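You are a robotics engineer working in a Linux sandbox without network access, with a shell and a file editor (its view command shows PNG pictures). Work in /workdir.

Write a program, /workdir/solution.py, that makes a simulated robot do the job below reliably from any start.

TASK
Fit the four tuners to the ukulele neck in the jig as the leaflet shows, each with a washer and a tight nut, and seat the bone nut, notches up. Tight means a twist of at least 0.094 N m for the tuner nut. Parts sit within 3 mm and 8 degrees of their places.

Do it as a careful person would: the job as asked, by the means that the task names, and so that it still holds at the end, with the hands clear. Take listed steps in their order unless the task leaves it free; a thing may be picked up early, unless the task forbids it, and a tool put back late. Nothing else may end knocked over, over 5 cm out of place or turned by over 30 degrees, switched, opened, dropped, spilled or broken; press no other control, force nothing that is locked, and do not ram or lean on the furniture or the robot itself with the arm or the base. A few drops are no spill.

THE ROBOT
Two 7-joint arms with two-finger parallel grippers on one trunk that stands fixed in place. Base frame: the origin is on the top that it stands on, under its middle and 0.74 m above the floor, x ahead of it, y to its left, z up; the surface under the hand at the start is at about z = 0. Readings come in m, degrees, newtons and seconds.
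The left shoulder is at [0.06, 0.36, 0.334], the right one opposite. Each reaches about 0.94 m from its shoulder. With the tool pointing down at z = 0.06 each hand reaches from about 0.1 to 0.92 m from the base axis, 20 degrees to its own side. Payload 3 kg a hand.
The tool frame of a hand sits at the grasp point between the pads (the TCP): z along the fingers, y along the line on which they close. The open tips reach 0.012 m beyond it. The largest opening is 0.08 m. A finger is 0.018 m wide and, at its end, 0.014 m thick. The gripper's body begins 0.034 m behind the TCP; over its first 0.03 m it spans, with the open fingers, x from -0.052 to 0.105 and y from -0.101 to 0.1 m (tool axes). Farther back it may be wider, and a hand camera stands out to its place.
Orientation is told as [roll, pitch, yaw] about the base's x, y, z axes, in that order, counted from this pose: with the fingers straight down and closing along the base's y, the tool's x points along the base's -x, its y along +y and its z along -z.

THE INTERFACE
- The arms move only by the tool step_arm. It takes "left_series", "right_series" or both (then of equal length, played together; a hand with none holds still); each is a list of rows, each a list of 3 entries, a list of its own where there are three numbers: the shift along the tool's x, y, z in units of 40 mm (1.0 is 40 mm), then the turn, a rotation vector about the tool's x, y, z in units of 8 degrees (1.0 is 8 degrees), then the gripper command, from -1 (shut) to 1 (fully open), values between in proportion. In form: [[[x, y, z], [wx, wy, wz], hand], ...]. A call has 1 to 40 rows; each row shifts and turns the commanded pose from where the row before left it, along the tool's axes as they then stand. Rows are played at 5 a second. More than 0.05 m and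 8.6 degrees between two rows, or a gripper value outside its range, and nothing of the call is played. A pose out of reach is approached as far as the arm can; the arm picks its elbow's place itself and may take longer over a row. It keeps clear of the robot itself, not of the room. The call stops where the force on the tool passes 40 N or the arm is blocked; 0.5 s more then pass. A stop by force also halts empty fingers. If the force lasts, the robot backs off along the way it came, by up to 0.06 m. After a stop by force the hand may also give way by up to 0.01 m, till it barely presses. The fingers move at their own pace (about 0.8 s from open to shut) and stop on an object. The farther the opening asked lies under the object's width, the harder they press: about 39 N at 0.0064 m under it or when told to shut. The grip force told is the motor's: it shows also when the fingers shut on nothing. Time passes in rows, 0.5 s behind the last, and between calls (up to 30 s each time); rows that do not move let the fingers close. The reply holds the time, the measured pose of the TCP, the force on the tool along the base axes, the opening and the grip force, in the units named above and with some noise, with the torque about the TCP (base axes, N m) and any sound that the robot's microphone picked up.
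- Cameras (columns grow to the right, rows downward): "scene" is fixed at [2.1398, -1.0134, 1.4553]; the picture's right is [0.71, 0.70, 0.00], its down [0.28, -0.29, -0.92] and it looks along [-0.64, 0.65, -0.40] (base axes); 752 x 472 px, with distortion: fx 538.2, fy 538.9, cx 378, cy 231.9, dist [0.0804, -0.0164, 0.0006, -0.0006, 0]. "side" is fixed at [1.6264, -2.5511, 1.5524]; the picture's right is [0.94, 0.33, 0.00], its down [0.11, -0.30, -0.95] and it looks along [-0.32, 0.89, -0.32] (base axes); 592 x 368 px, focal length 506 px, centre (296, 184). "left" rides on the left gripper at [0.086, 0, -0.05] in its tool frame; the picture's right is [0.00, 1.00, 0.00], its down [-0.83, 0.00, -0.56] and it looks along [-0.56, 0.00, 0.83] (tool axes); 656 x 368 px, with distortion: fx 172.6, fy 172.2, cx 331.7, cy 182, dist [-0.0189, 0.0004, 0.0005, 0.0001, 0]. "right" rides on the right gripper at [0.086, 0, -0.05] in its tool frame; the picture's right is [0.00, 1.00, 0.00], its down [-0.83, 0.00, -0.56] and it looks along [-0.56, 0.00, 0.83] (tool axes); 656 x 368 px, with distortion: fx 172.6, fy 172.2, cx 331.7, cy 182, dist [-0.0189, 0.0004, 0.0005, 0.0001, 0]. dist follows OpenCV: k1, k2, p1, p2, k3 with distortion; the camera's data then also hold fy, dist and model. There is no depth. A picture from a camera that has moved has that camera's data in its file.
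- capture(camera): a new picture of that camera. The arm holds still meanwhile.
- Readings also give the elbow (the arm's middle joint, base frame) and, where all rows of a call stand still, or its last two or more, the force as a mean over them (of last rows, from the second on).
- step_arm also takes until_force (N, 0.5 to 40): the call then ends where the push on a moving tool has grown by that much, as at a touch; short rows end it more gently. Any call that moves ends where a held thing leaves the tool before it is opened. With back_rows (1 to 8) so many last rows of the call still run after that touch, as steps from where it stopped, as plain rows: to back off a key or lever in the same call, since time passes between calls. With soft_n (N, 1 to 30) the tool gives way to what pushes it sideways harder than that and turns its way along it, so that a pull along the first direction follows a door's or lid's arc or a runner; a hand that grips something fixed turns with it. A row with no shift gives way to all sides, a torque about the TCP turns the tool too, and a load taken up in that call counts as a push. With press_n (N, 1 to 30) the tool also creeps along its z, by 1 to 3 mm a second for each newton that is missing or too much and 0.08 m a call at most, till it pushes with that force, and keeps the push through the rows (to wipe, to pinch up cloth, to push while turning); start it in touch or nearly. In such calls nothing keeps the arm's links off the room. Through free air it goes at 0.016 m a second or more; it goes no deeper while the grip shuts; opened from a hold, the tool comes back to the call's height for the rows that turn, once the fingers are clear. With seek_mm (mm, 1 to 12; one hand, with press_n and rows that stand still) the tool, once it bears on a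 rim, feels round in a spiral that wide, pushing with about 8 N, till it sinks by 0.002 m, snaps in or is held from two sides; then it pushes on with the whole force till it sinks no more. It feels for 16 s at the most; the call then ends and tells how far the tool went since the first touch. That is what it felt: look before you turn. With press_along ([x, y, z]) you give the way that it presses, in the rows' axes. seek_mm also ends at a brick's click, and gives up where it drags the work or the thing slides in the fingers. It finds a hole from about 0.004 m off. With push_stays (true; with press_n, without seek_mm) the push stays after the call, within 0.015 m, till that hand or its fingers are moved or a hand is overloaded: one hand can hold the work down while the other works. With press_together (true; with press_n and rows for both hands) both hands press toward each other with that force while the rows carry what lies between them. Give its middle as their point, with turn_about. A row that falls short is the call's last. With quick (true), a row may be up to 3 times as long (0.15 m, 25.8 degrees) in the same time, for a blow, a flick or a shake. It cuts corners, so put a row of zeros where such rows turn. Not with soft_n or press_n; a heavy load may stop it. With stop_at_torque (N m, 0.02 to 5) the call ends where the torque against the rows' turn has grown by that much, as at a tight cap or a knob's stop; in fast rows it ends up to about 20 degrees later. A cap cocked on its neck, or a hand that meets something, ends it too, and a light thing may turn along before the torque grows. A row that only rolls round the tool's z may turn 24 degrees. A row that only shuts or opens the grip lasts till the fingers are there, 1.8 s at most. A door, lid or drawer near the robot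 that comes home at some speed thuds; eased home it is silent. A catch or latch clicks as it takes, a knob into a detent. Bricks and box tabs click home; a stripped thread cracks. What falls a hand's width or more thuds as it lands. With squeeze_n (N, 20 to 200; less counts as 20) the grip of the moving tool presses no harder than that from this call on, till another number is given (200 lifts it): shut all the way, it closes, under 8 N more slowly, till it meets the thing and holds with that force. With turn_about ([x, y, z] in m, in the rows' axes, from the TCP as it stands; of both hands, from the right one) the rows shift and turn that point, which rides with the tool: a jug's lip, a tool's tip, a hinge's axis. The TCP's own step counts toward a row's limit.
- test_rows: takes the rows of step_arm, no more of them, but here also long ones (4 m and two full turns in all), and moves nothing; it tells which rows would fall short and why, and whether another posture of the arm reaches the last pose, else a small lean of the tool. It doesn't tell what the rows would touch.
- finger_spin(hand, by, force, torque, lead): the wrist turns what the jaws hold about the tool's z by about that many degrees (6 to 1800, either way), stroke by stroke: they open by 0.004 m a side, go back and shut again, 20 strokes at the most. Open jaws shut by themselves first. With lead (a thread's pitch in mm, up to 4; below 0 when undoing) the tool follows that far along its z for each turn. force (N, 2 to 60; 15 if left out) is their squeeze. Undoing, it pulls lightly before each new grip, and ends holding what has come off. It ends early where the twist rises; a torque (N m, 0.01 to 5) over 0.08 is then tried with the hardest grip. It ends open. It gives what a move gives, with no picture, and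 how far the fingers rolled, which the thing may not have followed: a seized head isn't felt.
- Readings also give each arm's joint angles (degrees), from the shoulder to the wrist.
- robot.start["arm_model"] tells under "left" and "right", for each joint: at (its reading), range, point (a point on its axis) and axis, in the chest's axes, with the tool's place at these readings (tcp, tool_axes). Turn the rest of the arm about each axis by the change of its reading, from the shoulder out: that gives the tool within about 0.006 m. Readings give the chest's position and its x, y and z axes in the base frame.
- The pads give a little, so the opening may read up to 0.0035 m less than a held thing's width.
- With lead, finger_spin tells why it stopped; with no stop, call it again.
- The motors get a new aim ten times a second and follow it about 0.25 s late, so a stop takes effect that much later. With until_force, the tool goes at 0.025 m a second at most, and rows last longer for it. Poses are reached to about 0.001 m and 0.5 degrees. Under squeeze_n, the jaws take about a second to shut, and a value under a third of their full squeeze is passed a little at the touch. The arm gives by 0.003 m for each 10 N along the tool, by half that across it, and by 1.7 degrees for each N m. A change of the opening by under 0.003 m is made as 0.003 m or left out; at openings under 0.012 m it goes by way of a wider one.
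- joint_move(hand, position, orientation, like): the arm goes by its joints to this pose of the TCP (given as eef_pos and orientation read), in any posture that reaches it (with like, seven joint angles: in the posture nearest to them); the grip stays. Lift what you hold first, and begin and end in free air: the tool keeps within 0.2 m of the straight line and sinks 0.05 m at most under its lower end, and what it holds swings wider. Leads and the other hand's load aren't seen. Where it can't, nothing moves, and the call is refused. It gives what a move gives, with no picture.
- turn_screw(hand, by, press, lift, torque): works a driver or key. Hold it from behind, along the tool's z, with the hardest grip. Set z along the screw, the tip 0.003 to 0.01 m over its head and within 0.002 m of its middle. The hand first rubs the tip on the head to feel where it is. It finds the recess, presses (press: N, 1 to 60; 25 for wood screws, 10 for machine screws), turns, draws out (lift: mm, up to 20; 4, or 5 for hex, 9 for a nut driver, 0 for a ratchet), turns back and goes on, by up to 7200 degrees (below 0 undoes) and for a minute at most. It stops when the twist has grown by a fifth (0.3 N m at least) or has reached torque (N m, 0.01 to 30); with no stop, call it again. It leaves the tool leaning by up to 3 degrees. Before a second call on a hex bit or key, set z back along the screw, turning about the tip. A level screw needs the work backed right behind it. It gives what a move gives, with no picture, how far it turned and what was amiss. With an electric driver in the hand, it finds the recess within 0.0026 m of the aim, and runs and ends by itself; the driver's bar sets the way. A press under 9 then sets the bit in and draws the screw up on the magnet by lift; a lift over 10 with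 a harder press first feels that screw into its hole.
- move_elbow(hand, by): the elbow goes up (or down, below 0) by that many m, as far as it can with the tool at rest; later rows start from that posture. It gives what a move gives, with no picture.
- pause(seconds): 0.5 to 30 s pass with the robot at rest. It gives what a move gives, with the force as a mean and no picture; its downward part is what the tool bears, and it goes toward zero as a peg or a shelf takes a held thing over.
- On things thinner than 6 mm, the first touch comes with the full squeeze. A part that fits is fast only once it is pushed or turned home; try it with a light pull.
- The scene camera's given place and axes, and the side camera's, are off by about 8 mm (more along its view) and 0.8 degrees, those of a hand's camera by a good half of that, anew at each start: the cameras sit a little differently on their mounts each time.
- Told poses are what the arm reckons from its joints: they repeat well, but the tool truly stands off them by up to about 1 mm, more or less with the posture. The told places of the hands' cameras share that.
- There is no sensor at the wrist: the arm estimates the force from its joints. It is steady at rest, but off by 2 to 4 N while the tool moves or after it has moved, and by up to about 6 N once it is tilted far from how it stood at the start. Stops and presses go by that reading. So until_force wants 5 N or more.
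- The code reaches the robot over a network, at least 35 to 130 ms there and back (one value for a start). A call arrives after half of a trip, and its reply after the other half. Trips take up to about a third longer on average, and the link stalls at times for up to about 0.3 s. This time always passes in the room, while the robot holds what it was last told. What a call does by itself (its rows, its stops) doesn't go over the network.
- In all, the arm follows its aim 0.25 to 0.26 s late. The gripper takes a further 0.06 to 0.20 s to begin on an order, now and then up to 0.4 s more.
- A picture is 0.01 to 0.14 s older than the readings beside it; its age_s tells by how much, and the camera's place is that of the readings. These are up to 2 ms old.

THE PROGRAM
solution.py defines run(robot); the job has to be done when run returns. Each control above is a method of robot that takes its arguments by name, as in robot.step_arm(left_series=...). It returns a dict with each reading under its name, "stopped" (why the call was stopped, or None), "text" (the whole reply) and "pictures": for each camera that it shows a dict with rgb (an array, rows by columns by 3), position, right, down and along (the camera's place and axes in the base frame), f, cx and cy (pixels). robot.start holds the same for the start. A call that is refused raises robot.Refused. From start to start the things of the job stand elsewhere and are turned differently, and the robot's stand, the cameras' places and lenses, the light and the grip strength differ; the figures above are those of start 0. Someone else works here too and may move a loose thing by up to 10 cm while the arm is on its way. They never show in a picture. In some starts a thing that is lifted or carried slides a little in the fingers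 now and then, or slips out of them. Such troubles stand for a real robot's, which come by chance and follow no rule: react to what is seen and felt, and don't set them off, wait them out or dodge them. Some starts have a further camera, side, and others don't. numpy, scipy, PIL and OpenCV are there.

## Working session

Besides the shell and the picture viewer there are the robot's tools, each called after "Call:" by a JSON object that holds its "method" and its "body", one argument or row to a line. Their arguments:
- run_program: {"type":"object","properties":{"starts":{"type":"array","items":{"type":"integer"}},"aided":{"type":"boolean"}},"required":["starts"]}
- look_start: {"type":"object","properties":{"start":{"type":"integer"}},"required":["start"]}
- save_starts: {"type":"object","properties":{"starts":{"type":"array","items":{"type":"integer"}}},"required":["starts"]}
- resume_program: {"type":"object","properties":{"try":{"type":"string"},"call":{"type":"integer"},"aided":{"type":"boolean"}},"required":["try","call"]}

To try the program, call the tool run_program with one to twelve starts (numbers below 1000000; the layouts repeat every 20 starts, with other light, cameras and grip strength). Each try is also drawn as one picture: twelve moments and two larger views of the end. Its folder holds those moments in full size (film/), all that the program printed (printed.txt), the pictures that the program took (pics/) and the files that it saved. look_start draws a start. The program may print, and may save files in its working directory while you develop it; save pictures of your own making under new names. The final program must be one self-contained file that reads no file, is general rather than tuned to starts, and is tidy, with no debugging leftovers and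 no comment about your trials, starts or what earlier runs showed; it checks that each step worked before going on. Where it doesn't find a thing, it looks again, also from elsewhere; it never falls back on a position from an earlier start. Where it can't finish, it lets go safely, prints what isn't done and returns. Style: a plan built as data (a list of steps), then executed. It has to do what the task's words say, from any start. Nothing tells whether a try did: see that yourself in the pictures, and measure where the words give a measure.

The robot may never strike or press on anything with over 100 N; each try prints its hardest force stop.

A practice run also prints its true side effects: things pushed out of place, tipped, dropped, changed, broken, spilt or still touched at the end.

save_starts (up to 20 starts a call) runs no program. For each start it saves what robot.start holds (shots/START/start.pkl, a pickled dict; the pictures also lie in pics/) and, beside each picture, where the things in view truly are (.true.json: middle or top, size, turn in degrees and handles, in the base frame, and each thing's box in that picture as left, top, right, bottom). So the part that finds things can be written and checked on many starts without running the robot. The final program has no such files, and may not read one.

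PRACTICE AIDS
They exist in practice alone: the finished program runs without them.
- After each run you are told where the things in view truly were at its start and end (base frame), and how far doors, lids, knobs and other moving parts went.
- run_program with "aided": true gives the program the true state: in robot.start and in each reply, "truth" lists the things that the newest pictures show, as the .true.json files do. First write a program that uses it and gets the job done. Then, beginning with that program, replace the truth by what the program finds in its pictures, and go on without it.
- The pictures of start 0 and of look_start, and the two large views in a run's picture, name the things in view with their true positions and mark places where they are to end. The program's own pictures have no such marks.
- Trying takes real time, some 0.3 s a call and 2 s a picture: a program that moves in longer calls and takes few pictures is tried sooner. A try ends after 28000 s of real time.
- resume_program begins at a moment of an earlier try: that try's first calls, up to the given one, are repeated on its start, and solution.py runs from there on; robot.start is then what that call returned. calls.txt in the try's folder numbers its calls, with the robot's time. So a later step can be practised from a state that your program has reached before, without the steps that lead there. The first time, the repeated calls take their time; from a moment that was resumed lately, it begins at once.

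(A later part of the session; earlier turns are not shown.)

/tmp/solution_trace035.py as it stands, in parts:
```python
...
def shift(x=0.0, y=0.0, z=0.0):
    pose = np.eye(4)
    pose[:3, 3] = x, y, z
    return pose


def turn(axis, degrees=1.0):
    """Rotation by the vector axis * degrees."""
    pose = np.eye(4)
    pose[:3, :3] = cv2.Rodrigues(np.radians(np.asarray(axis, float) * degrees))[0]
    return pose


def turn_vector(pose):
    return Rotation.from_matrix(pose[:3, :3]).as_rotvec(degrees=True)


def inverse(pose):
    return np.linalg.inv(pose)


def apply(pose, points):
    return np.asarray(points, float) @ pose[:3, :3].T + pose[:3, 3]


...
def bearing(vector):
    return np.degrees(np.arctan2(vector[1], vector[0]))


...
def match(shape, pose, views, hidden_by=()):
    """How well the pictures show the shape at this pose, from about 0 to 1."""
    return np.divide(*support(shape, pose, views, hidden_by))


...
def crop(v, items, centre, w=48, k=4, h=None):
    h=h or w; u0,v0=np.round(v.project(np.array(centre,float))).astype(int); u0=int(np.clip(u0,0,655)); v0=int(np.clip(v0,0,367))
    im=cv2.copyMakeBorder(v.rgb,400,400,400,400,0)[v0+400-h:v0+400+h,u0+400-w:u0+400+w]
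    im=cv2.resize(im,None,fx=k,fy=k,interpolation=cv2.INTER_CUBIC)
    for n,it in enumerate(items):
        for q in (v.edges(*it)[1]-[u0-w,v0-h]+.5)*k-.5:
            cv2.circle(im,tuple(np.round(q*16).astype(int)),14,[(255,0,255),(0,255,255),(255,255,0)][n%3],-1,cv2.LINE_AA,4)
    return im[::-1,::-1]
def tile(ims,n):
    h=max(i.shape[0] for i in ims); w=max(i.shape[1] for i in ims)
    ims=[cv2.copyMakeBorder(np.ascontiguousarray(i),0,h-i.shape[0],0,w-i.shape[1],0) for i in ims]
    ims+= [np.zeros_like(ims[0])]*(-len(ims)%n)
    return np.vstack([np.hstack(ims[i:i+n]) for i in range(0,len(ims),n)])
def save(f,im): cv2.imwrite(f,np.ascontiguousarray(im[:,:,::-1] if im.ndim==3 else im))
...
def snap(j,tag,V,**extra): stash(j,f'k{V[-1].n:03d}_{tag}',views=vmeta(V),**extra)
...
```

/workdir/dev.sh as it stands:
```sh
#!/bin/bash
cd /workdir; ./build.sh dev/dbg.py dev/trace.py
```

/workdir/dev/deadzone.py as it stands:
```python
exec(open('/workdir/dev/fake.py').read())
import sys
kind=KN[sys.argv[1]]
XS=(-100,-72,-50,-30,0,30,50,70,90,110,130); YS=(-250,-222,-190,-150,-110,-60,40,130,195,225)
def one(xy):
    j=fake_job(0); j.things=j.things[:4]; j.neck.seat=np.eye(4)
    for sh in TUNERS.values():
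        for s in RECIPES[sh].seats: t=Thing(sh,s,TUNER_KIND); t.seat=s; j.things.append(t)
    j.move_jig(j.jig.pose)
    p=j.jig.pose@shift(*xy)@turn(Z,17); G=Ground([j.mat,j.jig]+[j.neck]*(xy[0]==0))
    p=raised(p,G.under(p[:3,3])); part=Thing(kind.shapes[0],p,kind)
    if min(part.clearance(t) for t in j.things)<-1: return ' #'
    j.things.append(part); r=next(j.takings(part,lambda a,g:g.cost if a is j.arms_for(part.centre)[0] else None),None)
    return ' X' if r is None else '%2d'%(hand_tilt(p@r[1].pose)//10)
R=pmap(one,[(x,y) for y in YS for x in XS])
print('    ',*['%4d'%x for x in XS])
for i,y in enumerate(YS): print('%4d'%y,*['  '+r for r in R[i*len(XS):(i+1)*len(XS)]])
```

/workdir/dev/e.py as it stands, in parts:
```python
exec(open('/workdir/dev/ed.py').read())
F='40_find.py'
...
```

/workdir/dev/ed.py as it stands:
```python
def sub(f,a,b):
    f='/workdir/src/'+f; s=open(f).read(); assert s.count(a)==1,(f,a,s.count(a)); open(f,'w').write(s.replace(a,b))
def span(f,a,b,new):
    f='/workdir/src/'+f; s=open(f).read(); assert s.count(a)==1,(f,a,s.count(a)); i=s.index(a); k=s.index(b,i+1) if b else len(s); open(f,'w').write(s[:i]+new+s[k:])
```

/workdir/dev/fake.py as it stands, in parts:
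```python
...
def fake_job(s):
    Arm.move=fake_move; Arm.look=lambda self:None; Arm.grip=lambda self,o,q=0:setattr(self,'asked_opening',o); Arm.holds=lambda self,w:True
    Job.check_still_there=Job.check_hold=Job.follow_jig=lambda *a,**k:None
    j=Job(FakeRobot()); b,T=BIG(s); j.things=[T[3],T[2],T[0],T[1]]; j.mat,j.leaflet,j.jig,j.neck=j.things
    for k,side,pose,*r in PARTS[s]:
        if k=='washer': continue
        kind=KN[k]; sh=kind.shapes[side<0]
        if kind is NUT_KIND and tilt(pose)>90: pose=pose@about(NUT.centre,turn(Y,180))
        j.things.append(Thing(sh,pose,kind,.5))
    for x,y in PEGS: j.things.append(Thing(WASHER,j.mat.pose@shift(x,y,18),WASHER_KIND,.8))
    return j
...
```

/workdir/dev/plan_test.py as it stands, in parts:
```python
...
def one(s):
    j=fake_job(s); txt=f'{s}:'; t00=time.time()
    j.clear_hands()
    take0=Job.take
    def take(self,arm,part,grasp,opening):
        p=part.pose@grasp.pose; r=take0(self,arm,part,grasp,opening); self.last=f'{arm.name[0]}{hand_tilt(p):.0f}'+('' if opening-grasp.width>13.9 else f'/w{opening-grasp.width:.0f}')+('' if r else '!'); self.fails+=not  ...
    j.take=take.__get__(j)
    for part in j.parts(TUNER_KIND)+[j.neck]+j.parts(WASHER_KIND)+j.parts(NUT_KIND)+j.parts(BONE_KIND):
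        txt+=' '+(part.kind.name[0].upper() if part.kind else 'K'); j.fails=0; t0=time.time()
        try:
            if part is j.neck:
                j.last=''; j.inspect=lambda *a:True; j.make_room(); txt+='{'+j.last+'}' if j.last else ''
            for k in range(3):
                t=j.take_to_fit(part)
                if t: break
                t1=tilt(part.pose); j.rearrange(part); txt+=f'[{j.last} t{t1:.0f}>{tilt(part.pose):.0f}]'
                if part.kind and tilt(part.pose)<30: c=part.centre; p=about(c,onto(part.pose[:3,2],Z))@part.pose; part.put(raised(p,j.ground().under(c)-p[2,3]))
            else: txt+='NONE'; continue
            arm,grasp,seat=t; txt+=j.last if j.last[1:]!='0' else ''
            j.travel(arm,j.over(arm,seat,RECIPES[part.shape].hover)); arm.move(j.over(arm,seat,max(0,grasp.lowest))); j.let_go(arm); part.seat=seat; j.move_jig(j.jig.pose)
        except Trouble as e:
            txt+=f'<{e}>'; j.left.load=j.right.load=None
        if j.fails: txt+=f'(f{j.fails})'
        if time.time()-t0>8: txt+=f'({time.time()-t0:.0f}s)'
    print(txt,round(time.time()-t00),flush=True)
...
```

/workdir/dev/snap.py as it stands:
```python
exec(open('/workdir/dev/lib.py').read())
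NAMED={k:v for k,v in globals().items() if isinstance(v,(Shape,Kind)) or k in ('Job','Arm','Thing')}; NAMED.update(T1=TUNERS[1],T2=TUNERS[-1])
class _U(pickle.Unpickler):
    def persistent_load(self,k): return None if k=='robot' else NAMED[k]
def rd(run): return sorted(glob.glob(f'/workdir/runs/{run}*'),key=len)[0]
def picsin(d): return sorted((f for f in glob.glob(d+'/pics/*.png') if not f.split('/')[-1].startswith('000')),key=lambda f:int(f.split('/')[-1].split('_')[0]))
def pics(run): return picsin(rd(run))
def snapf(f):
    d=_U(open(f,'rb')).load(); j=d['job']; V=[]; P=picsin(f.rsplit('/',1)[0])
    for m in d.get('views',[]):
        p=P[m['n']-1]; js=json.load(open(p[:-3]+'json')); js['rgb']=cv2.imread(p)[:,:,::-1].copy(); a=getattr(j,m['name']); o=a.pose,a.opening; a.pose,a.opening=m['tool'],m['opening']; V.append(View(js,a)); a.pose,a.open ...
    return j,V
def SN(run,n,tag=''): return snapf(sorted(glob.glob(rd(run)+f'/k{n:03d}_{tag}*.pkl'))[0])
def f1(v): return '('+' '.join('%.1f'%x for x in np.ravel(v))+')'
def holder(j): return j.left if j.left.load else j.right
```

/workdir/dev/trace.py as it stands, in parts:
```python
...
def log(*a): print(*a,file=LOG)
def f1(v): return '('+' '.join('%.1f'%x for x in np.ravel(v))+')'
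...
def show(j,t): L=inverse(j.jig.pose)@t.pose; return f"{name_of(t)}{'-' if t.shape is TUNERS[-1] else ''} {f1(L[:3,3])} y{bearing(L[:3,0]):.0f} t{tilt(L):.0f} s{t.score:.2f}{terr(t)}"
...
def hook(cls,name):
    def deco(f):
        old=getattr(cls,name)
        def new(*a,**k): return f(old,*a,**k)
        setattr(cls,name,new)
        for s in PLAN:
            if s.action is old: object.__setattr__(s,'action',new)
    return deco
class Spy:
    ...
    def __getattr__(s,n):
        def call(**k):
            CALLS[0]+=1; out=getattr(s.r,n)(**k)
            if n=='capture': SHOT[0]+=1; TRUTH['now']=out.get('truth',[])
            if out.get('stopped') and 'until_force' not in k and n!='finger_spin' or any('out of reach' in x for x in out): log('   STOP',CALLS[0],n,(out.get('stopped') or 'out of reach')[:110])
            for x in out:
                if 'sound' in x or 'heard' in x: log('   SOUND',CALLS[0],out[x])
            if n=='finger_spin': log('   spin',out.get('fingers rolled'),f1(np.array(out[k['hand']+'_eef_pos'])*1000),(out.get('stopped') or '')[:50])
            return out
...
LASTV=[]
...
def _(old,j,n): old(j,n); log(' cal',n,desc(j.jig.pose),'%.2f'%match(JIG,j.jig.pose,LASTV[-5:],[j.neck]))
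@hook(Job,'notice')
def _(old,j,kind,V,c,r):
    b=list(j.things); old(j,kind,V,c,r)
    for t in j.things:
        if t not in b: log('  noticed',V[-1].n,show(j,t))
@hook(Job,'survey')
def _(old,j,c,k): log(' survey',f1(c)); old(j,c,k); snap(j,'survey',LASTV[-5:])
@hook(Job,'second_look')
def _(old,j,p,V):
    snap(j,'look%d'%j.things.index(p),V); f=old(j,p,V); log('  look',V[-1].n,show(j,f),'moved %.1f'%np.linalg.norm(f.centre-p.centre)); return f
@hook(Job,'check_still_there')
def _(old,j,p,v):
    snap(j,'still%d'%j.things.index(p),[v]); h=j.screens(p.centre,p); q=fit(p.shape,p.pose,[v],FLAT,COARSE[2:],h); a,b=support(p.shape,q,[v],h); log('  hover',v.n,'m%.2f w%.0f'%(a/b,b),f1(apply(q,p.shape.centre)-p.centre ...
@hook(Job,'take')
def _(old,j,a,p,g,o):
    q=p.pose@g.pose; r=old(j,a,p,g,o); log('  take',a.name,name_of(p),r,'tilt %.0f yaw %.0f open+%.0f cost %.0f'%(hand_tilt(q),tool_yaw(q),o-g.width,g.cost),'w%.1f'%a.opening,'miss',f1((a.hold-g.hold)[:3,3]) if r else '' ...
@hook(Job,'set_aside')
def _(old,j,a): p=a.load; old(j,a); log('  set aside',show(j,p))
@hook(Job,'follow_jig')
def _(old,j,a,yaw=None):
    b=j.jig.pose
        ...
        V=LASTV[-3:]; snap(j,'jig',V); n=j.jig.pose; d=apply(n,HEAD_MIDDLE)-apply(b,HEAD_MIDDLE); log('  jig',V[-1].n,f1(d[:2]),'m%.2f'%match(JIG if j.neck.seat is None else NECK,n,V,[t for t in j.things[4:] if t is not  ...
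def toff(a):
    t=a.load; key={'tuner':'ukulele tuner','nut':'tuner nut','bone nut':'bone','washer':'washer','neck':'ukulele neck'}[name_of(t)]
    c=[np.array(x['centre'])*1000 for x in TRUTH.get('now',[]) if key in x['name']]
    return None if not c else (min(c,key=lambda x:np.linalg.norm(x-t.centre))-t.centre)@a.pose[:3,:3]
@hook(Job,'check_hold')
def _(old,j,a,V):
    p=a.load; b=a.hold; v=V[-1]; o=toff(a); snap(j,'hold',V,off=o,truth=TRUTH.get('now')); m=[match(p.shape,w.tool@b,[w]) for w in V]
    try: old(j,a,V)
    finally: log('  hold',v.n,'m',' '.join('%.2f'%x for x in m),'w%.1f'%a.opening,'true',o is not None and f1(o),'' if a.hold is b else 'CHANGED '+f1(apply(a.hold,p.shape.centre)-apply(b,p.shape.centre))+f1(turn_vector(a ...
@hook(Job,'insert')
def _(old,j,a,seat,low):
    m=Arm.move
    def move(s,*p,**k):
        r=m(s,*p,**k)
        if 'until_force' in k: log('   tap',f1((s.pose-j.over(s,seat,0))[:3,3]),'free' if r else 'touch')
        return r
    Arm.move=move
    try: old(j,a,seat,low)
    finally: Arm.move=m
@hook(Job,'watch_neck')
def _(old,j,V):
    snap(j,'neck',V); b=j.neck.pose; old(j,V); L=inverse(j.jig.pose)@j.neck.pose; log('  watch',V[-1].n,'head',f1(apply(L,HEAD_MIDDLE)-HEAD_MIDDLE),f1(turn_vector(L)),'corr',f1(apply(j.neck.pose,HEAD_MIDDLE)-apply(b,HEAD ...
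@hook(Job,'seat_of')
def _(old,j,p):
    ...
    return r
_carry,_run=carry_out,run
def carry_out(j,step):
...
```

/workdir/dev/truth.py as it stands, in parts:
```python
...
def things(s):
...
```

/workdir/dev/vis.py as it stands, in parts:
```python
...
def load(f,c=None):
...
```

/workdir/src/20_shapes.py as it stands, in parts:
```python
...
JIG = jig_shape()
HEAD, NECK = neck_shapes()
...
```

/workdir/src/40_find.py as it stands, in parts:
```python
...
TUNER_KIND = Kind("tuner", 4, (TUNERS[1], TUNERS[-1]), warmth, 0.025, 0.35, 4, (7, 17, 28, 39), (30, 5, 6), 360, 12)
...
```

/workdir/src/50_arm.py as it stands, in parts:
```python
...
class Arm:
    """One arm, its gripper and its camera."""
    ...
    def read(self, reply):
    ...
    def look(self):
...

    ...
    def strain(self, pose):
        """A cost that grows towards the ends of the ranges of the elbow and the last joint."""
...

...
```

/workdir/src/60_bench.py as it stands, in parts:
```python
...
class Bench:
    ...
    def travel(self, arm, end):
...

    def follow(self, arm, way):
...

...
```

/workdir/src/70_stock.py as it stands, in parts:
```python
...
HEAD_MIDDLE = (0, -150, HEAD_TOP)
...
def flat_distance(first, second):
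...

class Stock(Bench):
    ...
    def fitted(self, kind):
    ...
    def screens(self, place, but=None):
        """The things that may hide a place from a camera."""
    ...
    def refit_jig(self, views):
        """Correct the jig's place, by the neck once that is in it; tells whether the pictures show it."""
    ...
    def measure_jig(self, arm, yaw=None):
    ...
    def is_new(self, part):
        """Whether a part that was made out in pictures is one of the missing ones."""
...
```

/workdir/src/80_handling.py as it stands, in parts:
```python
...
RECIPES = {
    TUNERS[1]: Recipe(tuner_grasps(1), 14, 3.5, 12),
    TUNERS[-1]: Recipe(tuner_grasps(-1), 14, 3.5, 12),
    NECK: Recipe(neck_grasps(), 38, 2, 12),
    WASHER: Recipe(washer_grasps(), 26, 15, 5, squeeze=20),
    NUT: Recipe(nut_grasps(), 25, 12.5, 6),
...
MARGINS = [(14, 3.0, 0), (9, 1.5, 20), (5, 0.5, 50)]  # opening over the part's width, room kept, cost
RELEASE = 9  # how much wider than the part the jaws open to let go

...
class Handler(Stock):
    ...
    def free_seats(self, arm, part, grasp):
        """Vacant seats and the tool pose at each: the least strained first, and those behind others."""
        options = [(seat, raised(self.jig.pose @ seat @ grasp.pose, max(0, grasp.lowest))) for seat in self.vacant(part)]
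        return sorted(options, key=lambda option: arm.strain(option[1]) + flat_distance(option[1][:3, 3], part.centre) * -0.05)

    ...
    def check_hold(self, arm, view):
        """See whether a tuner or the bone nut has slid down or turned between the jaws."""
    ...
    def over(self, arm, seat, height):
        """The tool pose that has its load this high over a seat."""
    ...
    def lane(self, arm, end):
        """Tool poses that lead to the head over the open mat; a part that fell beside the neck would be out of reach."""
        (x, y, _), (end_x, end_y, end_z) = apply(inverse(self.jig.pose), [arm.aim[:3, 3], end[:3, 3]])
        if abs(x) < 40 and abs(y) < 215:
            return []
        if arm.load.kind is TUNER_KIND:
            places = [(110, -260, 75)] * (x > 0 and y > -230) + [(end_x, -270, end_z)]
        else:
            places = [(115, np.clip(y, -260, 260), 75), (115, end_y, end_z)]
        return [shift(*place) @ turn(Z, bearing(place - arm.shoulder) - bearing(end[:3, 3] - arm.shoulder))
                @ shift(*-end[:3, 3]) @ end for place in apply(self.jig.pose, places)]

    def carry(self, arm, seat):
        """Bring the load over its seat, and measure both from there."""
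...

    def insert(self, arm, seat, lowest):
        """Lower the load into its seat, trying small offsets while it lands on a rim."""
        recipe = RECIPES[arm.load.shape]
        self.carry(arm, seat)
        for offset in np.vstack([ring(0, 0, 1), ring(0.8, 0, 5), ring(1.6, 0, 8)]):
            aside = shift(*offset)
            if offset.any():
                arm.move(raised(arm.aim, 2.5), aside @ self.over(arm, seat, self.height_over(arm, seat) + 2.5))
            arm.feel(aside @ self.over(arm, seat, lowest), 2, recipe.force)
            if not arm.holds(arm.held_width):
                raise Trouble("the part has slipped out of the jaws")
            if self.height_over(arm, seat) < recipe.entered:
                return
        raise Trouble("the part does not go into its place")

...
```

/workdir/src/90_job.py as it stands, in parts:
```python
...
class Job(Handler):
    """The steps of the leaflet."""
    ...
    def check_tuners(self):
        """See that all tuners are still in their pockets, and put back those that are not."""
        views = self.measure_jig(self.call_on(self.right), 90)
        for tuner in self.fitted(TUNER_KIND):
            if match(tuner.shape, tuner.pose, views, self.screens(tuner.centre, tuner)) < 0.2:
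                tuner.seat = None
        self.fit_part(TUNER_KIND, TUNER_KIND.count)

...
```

```bash
cd /workdir && sed -n 75,112p runs/035_start0/log.txt | cut -c1-120; cat > /tmp/a.py <<'E'
exec(open('/workdir/dev/snap.py').read())
for f in sorted(glob.glob(f'/workdir/runs/035_start0/k*_jig.pkl')):
    j,V=snapf(f)
    if not holder(j).load and len(j.fitted(TUNER_KIND))==4 and j.neck.seat is None:
        save('v/a.png',tile([crop(v,[(t.shape,t.pose) for t in j.fitted(TUNER_KIND)][:1],apply(j.jig.pose,(0,-150,60)),100,3,70) for v in V],3)); break
E
python3 /tmp/a.py
```

```text
== 7 put in tuner 3 call 313 real 500
  look 81 tuner (-1.3 -375.2 2.5) y77 t16 s0.62 true+0.7 moved 0.2
  hover 82 m0.54 w165 (0.2 -0.3 0.0)
  take right tuner True tilt 6 yaw 77 open+14 cost 5 w6.5 miss (0.2 0.0 0.0)
  jig 85 (-0.0 0.0) m0.72
  hold 86 m 0.42 0.29 0.37 0.40 w6.5 true (0.8 -0.2 -0.5) 
   tap (-0.1 0.4 -0.1) touch
  look 89 tuner (19.3 -173.1 47.5) y-0 t1 s0.56 true+0.9 moved 0.4
== 8 put in tuner 4 call 354 real 554
  look 92 tuner- (105.3 -305.9 10.0) y154 t0 s0.64 true+0.9 moved 2.1
  hover 93 m0.64 w198 (0.3 0.2 0.0)
  take right tuner True tilt 0 yaw 49 open+14 cost 0 w4.5 miss (-0.0 0.0 0.2)
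   STOP 373 step_arm stopped in row 12 (right hand): the held thing left the tool; the commanded pose is now the measure
  jig 93 (0.0 0.0) m0.51
!! 373 put in tuner 4: the right arm was stopped on its way
 survey (-29.1 -98.9 123.4)
  noticed 98 tuner- (-10.6 -253.0 10.0) y-173 t0 s0.64 true+1.0
  look 101 tuner- (-10.9 -252.8 10.0) y-173 t0 s0.61 true+1.1 moved 0.4
  hover 102 m0.64 w204 (-0.0 0.1 0.0)
  take right tuner True tilt 0 yaw 67 open+14 cost 0 w6.5 miss (0.1 0.0 0.2)
  jig 105 (0.1 -0.1) m0.60
  hold 106 m 0.43 0.52 0.47 0.38 w6.5 true (-0.0 -0.7 -0.6) 
   tap (-0.1 0.8 -0.3) touch
  look 109 tuner- (-19.8 -173.0 47.3) y180 t2 s0.56 true+0.4 moved 0.5
== 9 make room for the neck call 430 real 658
== 10 lower the neck over the posts call 430 real 658
  jig 112 (0.0 0.1) m0.57
  neck at (165.0 0.0 -11.3) (0.1 0.2 0.1)
  hover 113 m0.65 w274 (-0.8 0.2 0.0)
  take left neck True tilt 0 yaw -90 open+14 cost 0 w40.0 miss (-0.3 0.0 0.2)
  watch 114 head (0.7 -0.3 41.8) (0.2 0.3 0.0) corr (0.3 -0.5 -0.0) m0.71
  watch 115 head (0.2 0.2 38.6) (-0.2 -0.1 0.1) corr (0.1 0.2 -0.2) m0.66
  watch 116 head (0.1 0.2 35.9) (-0.4 -0.1 0.0) corr (-0.2 0.3 0.3) m0.64
  watch 117 head (0.4 -0.6 32.2) (-2.3 0.2 0.1) corr (0.1 -0.1 7.3) m0.60
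  watch 118 head (-0.1 0.2 23.5) (-3.0 0.0 0.0) corr (0.2 0.3 9.3) m0.57
  watch 119 head (0.1 -0.4 5.7) (-0.6 0.1 0.1) corr (-0.2 -0.6 0.4) m0.42
  neck at (-0.3 -0.5 -0.3) (-0.1 -0.0 -0.2)
== 11 put on washer 1 call 478 real 726
```

View /workdir/v/a.png

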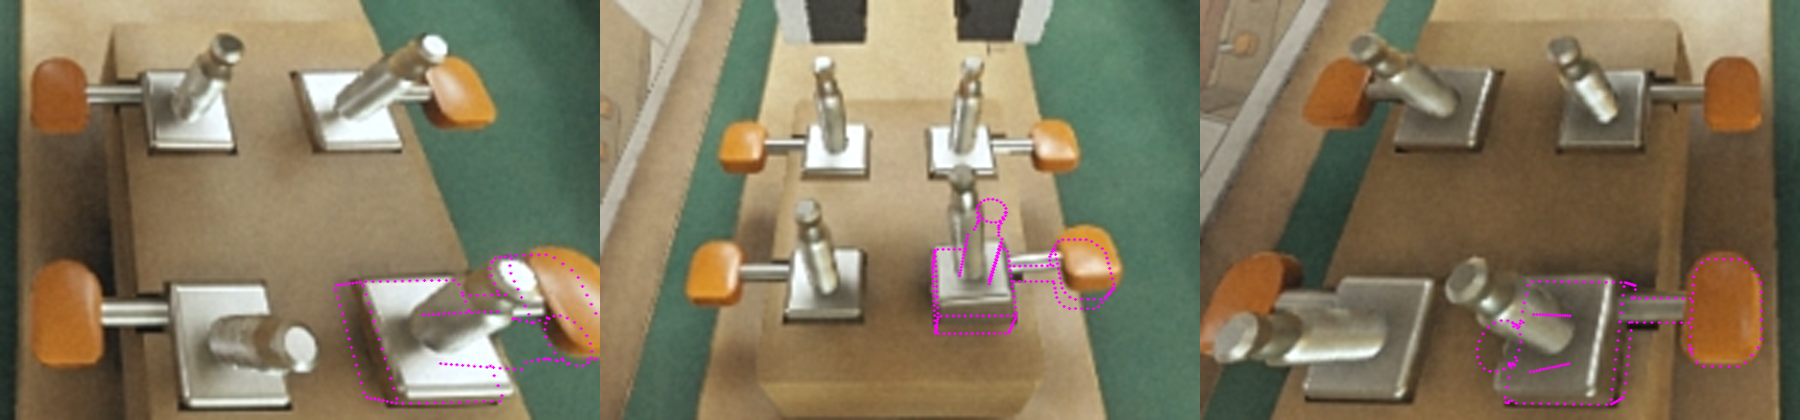

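```bash
cd /workdir && python3 - <<'E'
exec(open('/workdir/dev/ed.py').read())
sub('90_job.py','self.screens(tuner.centre, tuner)) < 0.2:','self.screens(tuner.centre, tuner)) < 0.4:')
f='../dev/trace.py'
span(f,"@hook(Job,'notice')","@hook(Job,'survey')",'''@hook(Job,'notice')
def _(old,j,kind,V,c):
    snap(j,'notice',V); b=list(j.things); H=old(j,kind,V,c)
    for t in j.things:
        if t not in b: log('  noticed',V[-1].n,show(j,t))
    return H
@hook(Job,'follow_up')
def _(old,j,H):
    for t in [t for t in H if j.is_new(t)][:3]: log('  hunch',show(j,t))
    old(j,H)
@hook(Job,'forget')
def _(old,j,t): log('  forget',show(j,t)); old(j,t)
@hook(Job,'search_head')
def _(old,j,k): log(' search head'); old(j,k)
@hook(Job,'measure_neck')
def _(old,j):
    b=j.neck.pose
    try: old(j)
    finally: V=LASTV[-5:]; snap(j,'mneck',V); L=inverse(j.jig.pose)@j.neck.pose; log('  neck at',V[-1].n,f1(apply(L,HEAD_MIDDLE)-HEAD_MIDDLE),f1(turn_vector(L)),'corr',f1(apply(j.neck.pose,HEAD_MIDDLE)-apply(b,HEAD_MIDDLE)),'m%.2f'%match(NECK,j.neck.pose,V,j.things[4:]))
''')
sub(f,"old(j,c,k); snap(j,'survey',LASTV[-5:])","old(j,c,k)")
span(f,"@hook(Job,'follow_jig')","def toff",'''@hook(Job,'refit_jig')
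def _(old,j,V):
    b=j.jig.pose; snap(j,'jig',V); r=old(j,V)
    n=j.jig.pose; d=apply(n,HEAD_MIDDLE)-apply(b,HEAD_MIDDLE); log('  jig',V[-1].n,len(V),r,f1(d[:2]),'m%.2f'%match(JIG if j.neck.seat is None else NECK,n,V,j.things[4:])); return r
''')
span(f,"@hook(Job,'check_hold')","@hook(Job,'insert')",'''@hook(Job,'check_hold')
def _(old,j,a,v):
    p=a.load; b=a.hold; o=toff(a); snap(j,'hold',[v],off=o); m=match(p.shape,p.pose,[v]); old(j,a,v)
    if a.hold is not b or o is not None and np.abs(o).max()>1.6: log('  hold',v.n,'m%.2f w%.1f'%(m,a.opening),'true',o is not None and f1(o),'' if a.hold is b else 'CHANGED '+f1(apply(a.hold,p.shape.centre)-apply(b,p.shape.centre))+f1(turn_vector(a.hold@inverse(b))))
''')
span(f,"    m=Arm.move\n","@hook(Job,'watch_neck')",'''    m=Arm.feel
    def feel(s,*p): m(s,*p); log('   tap',f1((s.pose-j.over(s,seat,0))[:3,3]))
    Arm.feel=feel
    try: old(j,a,seat,low)
    finally: Arm.feel=m
''')
span(f,"@hook(Job,'seat_of')","_carry,_run",'')
sub(f,"            if n=='finger_spin'","            if n=='joint_move': log('   JOINT',CALLS[0],out[k['hand']+'_joint angles'],out.get('stopped'))\n            if n=='finger_spin'")
sub('../dev/fake.py',"Job.check_still_there=Job.check_hold=Job.follow_jig=lambda *a,**k:None","Job.check_still_there=Job.check_hold=Job.refit_jig=Job.find_missing=lambda *a,**k:True")
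sub('../dev/plan_test.py',"j.travel(arm,j.over(arm,seat,RECIPES[part.shape].hover)); arm.move","""ways=[]; r0=Job.route
            def route(a,e): w=r0(j,a,e); ways.append('x' if w is None else '^' if max(p[2,3] for p in w)>max(e[2,3],a.aim[2,3])+3 else '-'); return w
            j.route=route
            if part.kind: j.carry(arm,seat)
            del j.route; txt+=''.join(ways[:-1])
            arm.move""")
sub('../dev/deadzone.py','RECIPES[sh].seats','SEATS[sh]')
E
./dev.sh && time OMP_NUM_THREADS=1 python3 dev/plan_test.py 'range(20)'
```

```text
2067 solution.pymultiprocessing.pool.RemoteTraceback: 
"""
Traceback (most recent call last):
  File "/workdir/dev/plan_test.py", line 25, in one
    if part.kind: j.carry(arm,seat)
                  ~~~~~~~^^^^^^^^^^
  File "/workdir/src/80_handling.py", line 288, in carry
    for pose in self.lane(arm, self.over(arm, seat, hover + 5)):
                ~~~~~~~~~^^^^^^^^^^^^^^^^^^^^^^^^^^^^^^^^^^^^^^
  File "/workdir/src/80_handling.py", line 279, in lane
    places = [(110, -260, 75)] * (x > 0 and y > -230) + [(end_x, -270, end_z)]
             ~~~~~~~~~~~~~~~~~~^~~~~~~~~~~~~~~~~~~~~~
TypeError: can't multiply sequence by non-int of type 'numpy.bool'
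"""

The above exception was the direct cause of the following exception:

Traceback (most recent call last):
  File "/workdir/dev/plan_test.py", line 33, in <module>
    pmap(one,eval(sys.argv[1]))
    ~~~~^^^^^^^^^^^^^^^^^^^^^^^
  File "<string>", line 26, in pmap
TypeError: can't multiply sequence by non-int of type 'numpy.bool'

real	0m4.269s
user	0m7.426s
sys	0m0.085s
```

```bash
cd /workdir && python3 - <<'E'
exec(open('/workdir/dev/ed.py').read())
span('80_handling.py','''        if abs(x) < 40 and abs(y) < 215:''','        return [shift(*place) @ turn(Z, bearing(place','''        beside = (LANE_X, np.clip(y, -LANE_Y, LANE_Y), LANE_HEIGHT)
        if abs(x) < 40 and abs(y) < 215:
            return []
        if arm.load.kind is TUNER_KIND and y < -215:
            places = [(end_x, -LANE_Y, end_z)]
        else:
            places = [beside, (LANE_X, end_y, end_z)]
''')
sub('80_handling.py','RELEASE = 9','LANE_X, LANE_Y, LANE_HEIGHT = 115, 265, 75  # the way round the jig on which parts are carried\nRELEASE = 9')
E
./dev.sh && time OMP_NUM_THREADS=1 python3 dev/plan_test.py 'range(20)'
```

```text
2069 solution.py
1: T-^ Tr10-^ T-^ Tr1-^ Kl10 Wl15--^ W--^ Wl10--^ W^-^ N--^ N--^ N--^ N--^ B--^ 5
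0: T-^ Tr5-^ Tr10-^ T-^ K Wl15--^ Wl20--^ W--^ W--^ N[l0 t0>0]--^ N^-^ N--^ N--^ B--^ 10
3: T-^ Tr10-^ T-^ T-^ Kl1 Wl15--^ W--^ W--^ W--^ N--^ N--^ N--^ B[l0 t0>0]--^ 5
2: Tr13-^ Tr10^^ T-^ T[r50 t89>10]-^ Kl1 Wl15--^ W--^ Wl5^-^ W--^ N--^ Nl3--^ N--^ N[l10 t0>0]^-^ B--^ 10
5: Tr18-^ Tr4-^(f1) T-^ T-^ Kl6 Wl15--^ W--^ W--^ W--^ N--^ N--^ N--^ Nl0/w5^-^ B--^ 5
6: T-^ T-^ T-^ T-^ K Wl15--^ W^-^ Wl15--^ Wl5^-^ N--^ N--^ N--^ N--^ B--^ 5
4: Tr20-^ T-^ T-^ Tr7-^ K Wl15--^ W--^ Wl0/w5--^ W--^ N--^ N--^ Nl0/w9--^ N[l20 t0>0]--^ Bl28--^ 12
8: T[r31/w5 t90>90][r40 t90>15]-^ T-^ T-^ T-^ Kl1 Wl15--^ W--^ W--^ W--^ N--^ N--^ N--^ N--^ Bl17--^ 8
7: T-^ Tr2-^ Tr6-^ T-^ Kl6 Wl15--^ W--^ Wl5--^ W--^ N--^ N--^ N[l20 t0>0]--^ N--^ B--^ 11
9: T-^ T[r20 t90>15]-^ T-^ T-^ K Wl15--^ W^-^ W--^ W--^ N[l0 t0>0]--^ N--^ N--^ N--^ B--^ 10
10: Tr23-^ T-^ T-^ T-^ Kl1 Wl15--^ W--^ Wr5^-^ Wl5^-^ N--^ N--^ N[l10 t0>0]--^ B--^ 12
11: T-^ T-^ Tr10-^ T-^ Kl1 Wl15--^ W^-^ W--^ Wl5^-^ N[l0 t0>0]--^ N--^ N--^ B--^ 9
12: T-^ Tr14-^ Tr13-^ T-^ Kl5 Wl15--^ W^-^ Wl15--^ Wl5^-^ N[l0 t0>0]--^ Nl0/w5--^ N--^ N--^ B[l30 t0>0]--^ 11
13: T-^ T-^ Tr6-^ T-^ Kl1 Wl15--^ W--^ W--^ W--^ N[l10/w9 t0>0]--^ N--^ N--^ N[l0 t0>0]--^ Bl38/w5--^ 16
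14: T[r44/w5 t104>30]-^ T-^ T-^ T-^ Kl1 Wl15--^ W--^ Wl10--^ W--^ N[l0 t0>0]^-^ N--^ N--^ N[l20 t0>0]--^ B--^ 16
15: T-^ T-^ T-^ T-^ Kl1 Wl20--^ W--^ Wl20^-^ W--^ N--^ N--^ N--^ Nl0/w5--^ B--^ 10
16: T-^ T-^ T-^ T[r20 t90>15]-^ K[r22 t5>0] Wl15--^ Wl5--^ Wl5--^ W--^ N--^ N^-^ N--^ N[l0 t0>0]--^ B[l16 t16>0]--^ 11
17: T-^ T[r20 t90>15]-^ T-^ K Wl15--^ W--^ Wl10--^ W^-^ N--^ N[l0 t0>0]--- N[l0 t0>0]--^ N^-^ B[l0 t90>45][r45 t45>0]--^ 15
19: T-^ T-^ T-^ T-^ Kl1 Wl15--^ W^-^ Wl10--^ W--^ N--^ N--^ N--^ N--^ B--^ 5
18: T-^ T-^ T-^ Tr10-^ K{l0}(14s) Wl15--^ W--^ W^-^ W--^ N--^ N--^ N--^ N^-^ B--^ 18
real	1m45.803s
user	3m24.863s
sys	0m0.088s
```

```bash
cd /workdir && python3 - <<'E'
exec(open('/workdir/dev/ed.py').read())
span('80_handling.py','        for pose in self.lane(arm, self.over(arm, seat, hover + 5)):','    def insert','''        for pose in self.lane(arm, self.over(arm, seat, hover + 12)):
            way = self.route(arm, pose)
            if way:
                self.follow(arm, way)
        for height in (hover + 12, hover):
            views.append(arm.look())
            self.check_hold(arm, views[-1])
            if not self.refit_jig(views) and height == hover:
                self.measure_jig(arm)
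            self.travel(arm, self.over(arm, seat, height))

''')
sub('80_handling.py','arm.strain(option[1]) + flat_distance(option[1][:3, 3], part.centre) * -0.05','arm.strain(option[1]) - flat_distance(option[1][:3, 3], part.centre) / 20')
E
./dev.sh && OMP_NUM_THREADS=1 python3 dev/plan_test.py 'range(4)'
```

```text
2069 solution.py
1: T-- Tr10-- T-- Tr1-- Kl10 Wl15--- W--- Wl10--- W^-- N--- N--- N--- N--- B--- 4
0: T-- Tr5-- Tr10-- T-- K Wl15--- Wl20--- W--- W--- N[l0 t0>0]--- N^-- N--- N--- B--- 9
3: T-- Tr10-- T-- T-- Kl1 Wl15--- W--- W--- W--- N--- N--- N--- B[l0 t0>0]--- 4
2: Tr13-- Tr10-- T-- T[r50 t89>10]-- Kl1 Wl15--- W--- Wl5^-- W--- N--- Nl3--- N--- N[l10 t0>0]^-- B--- 10
```

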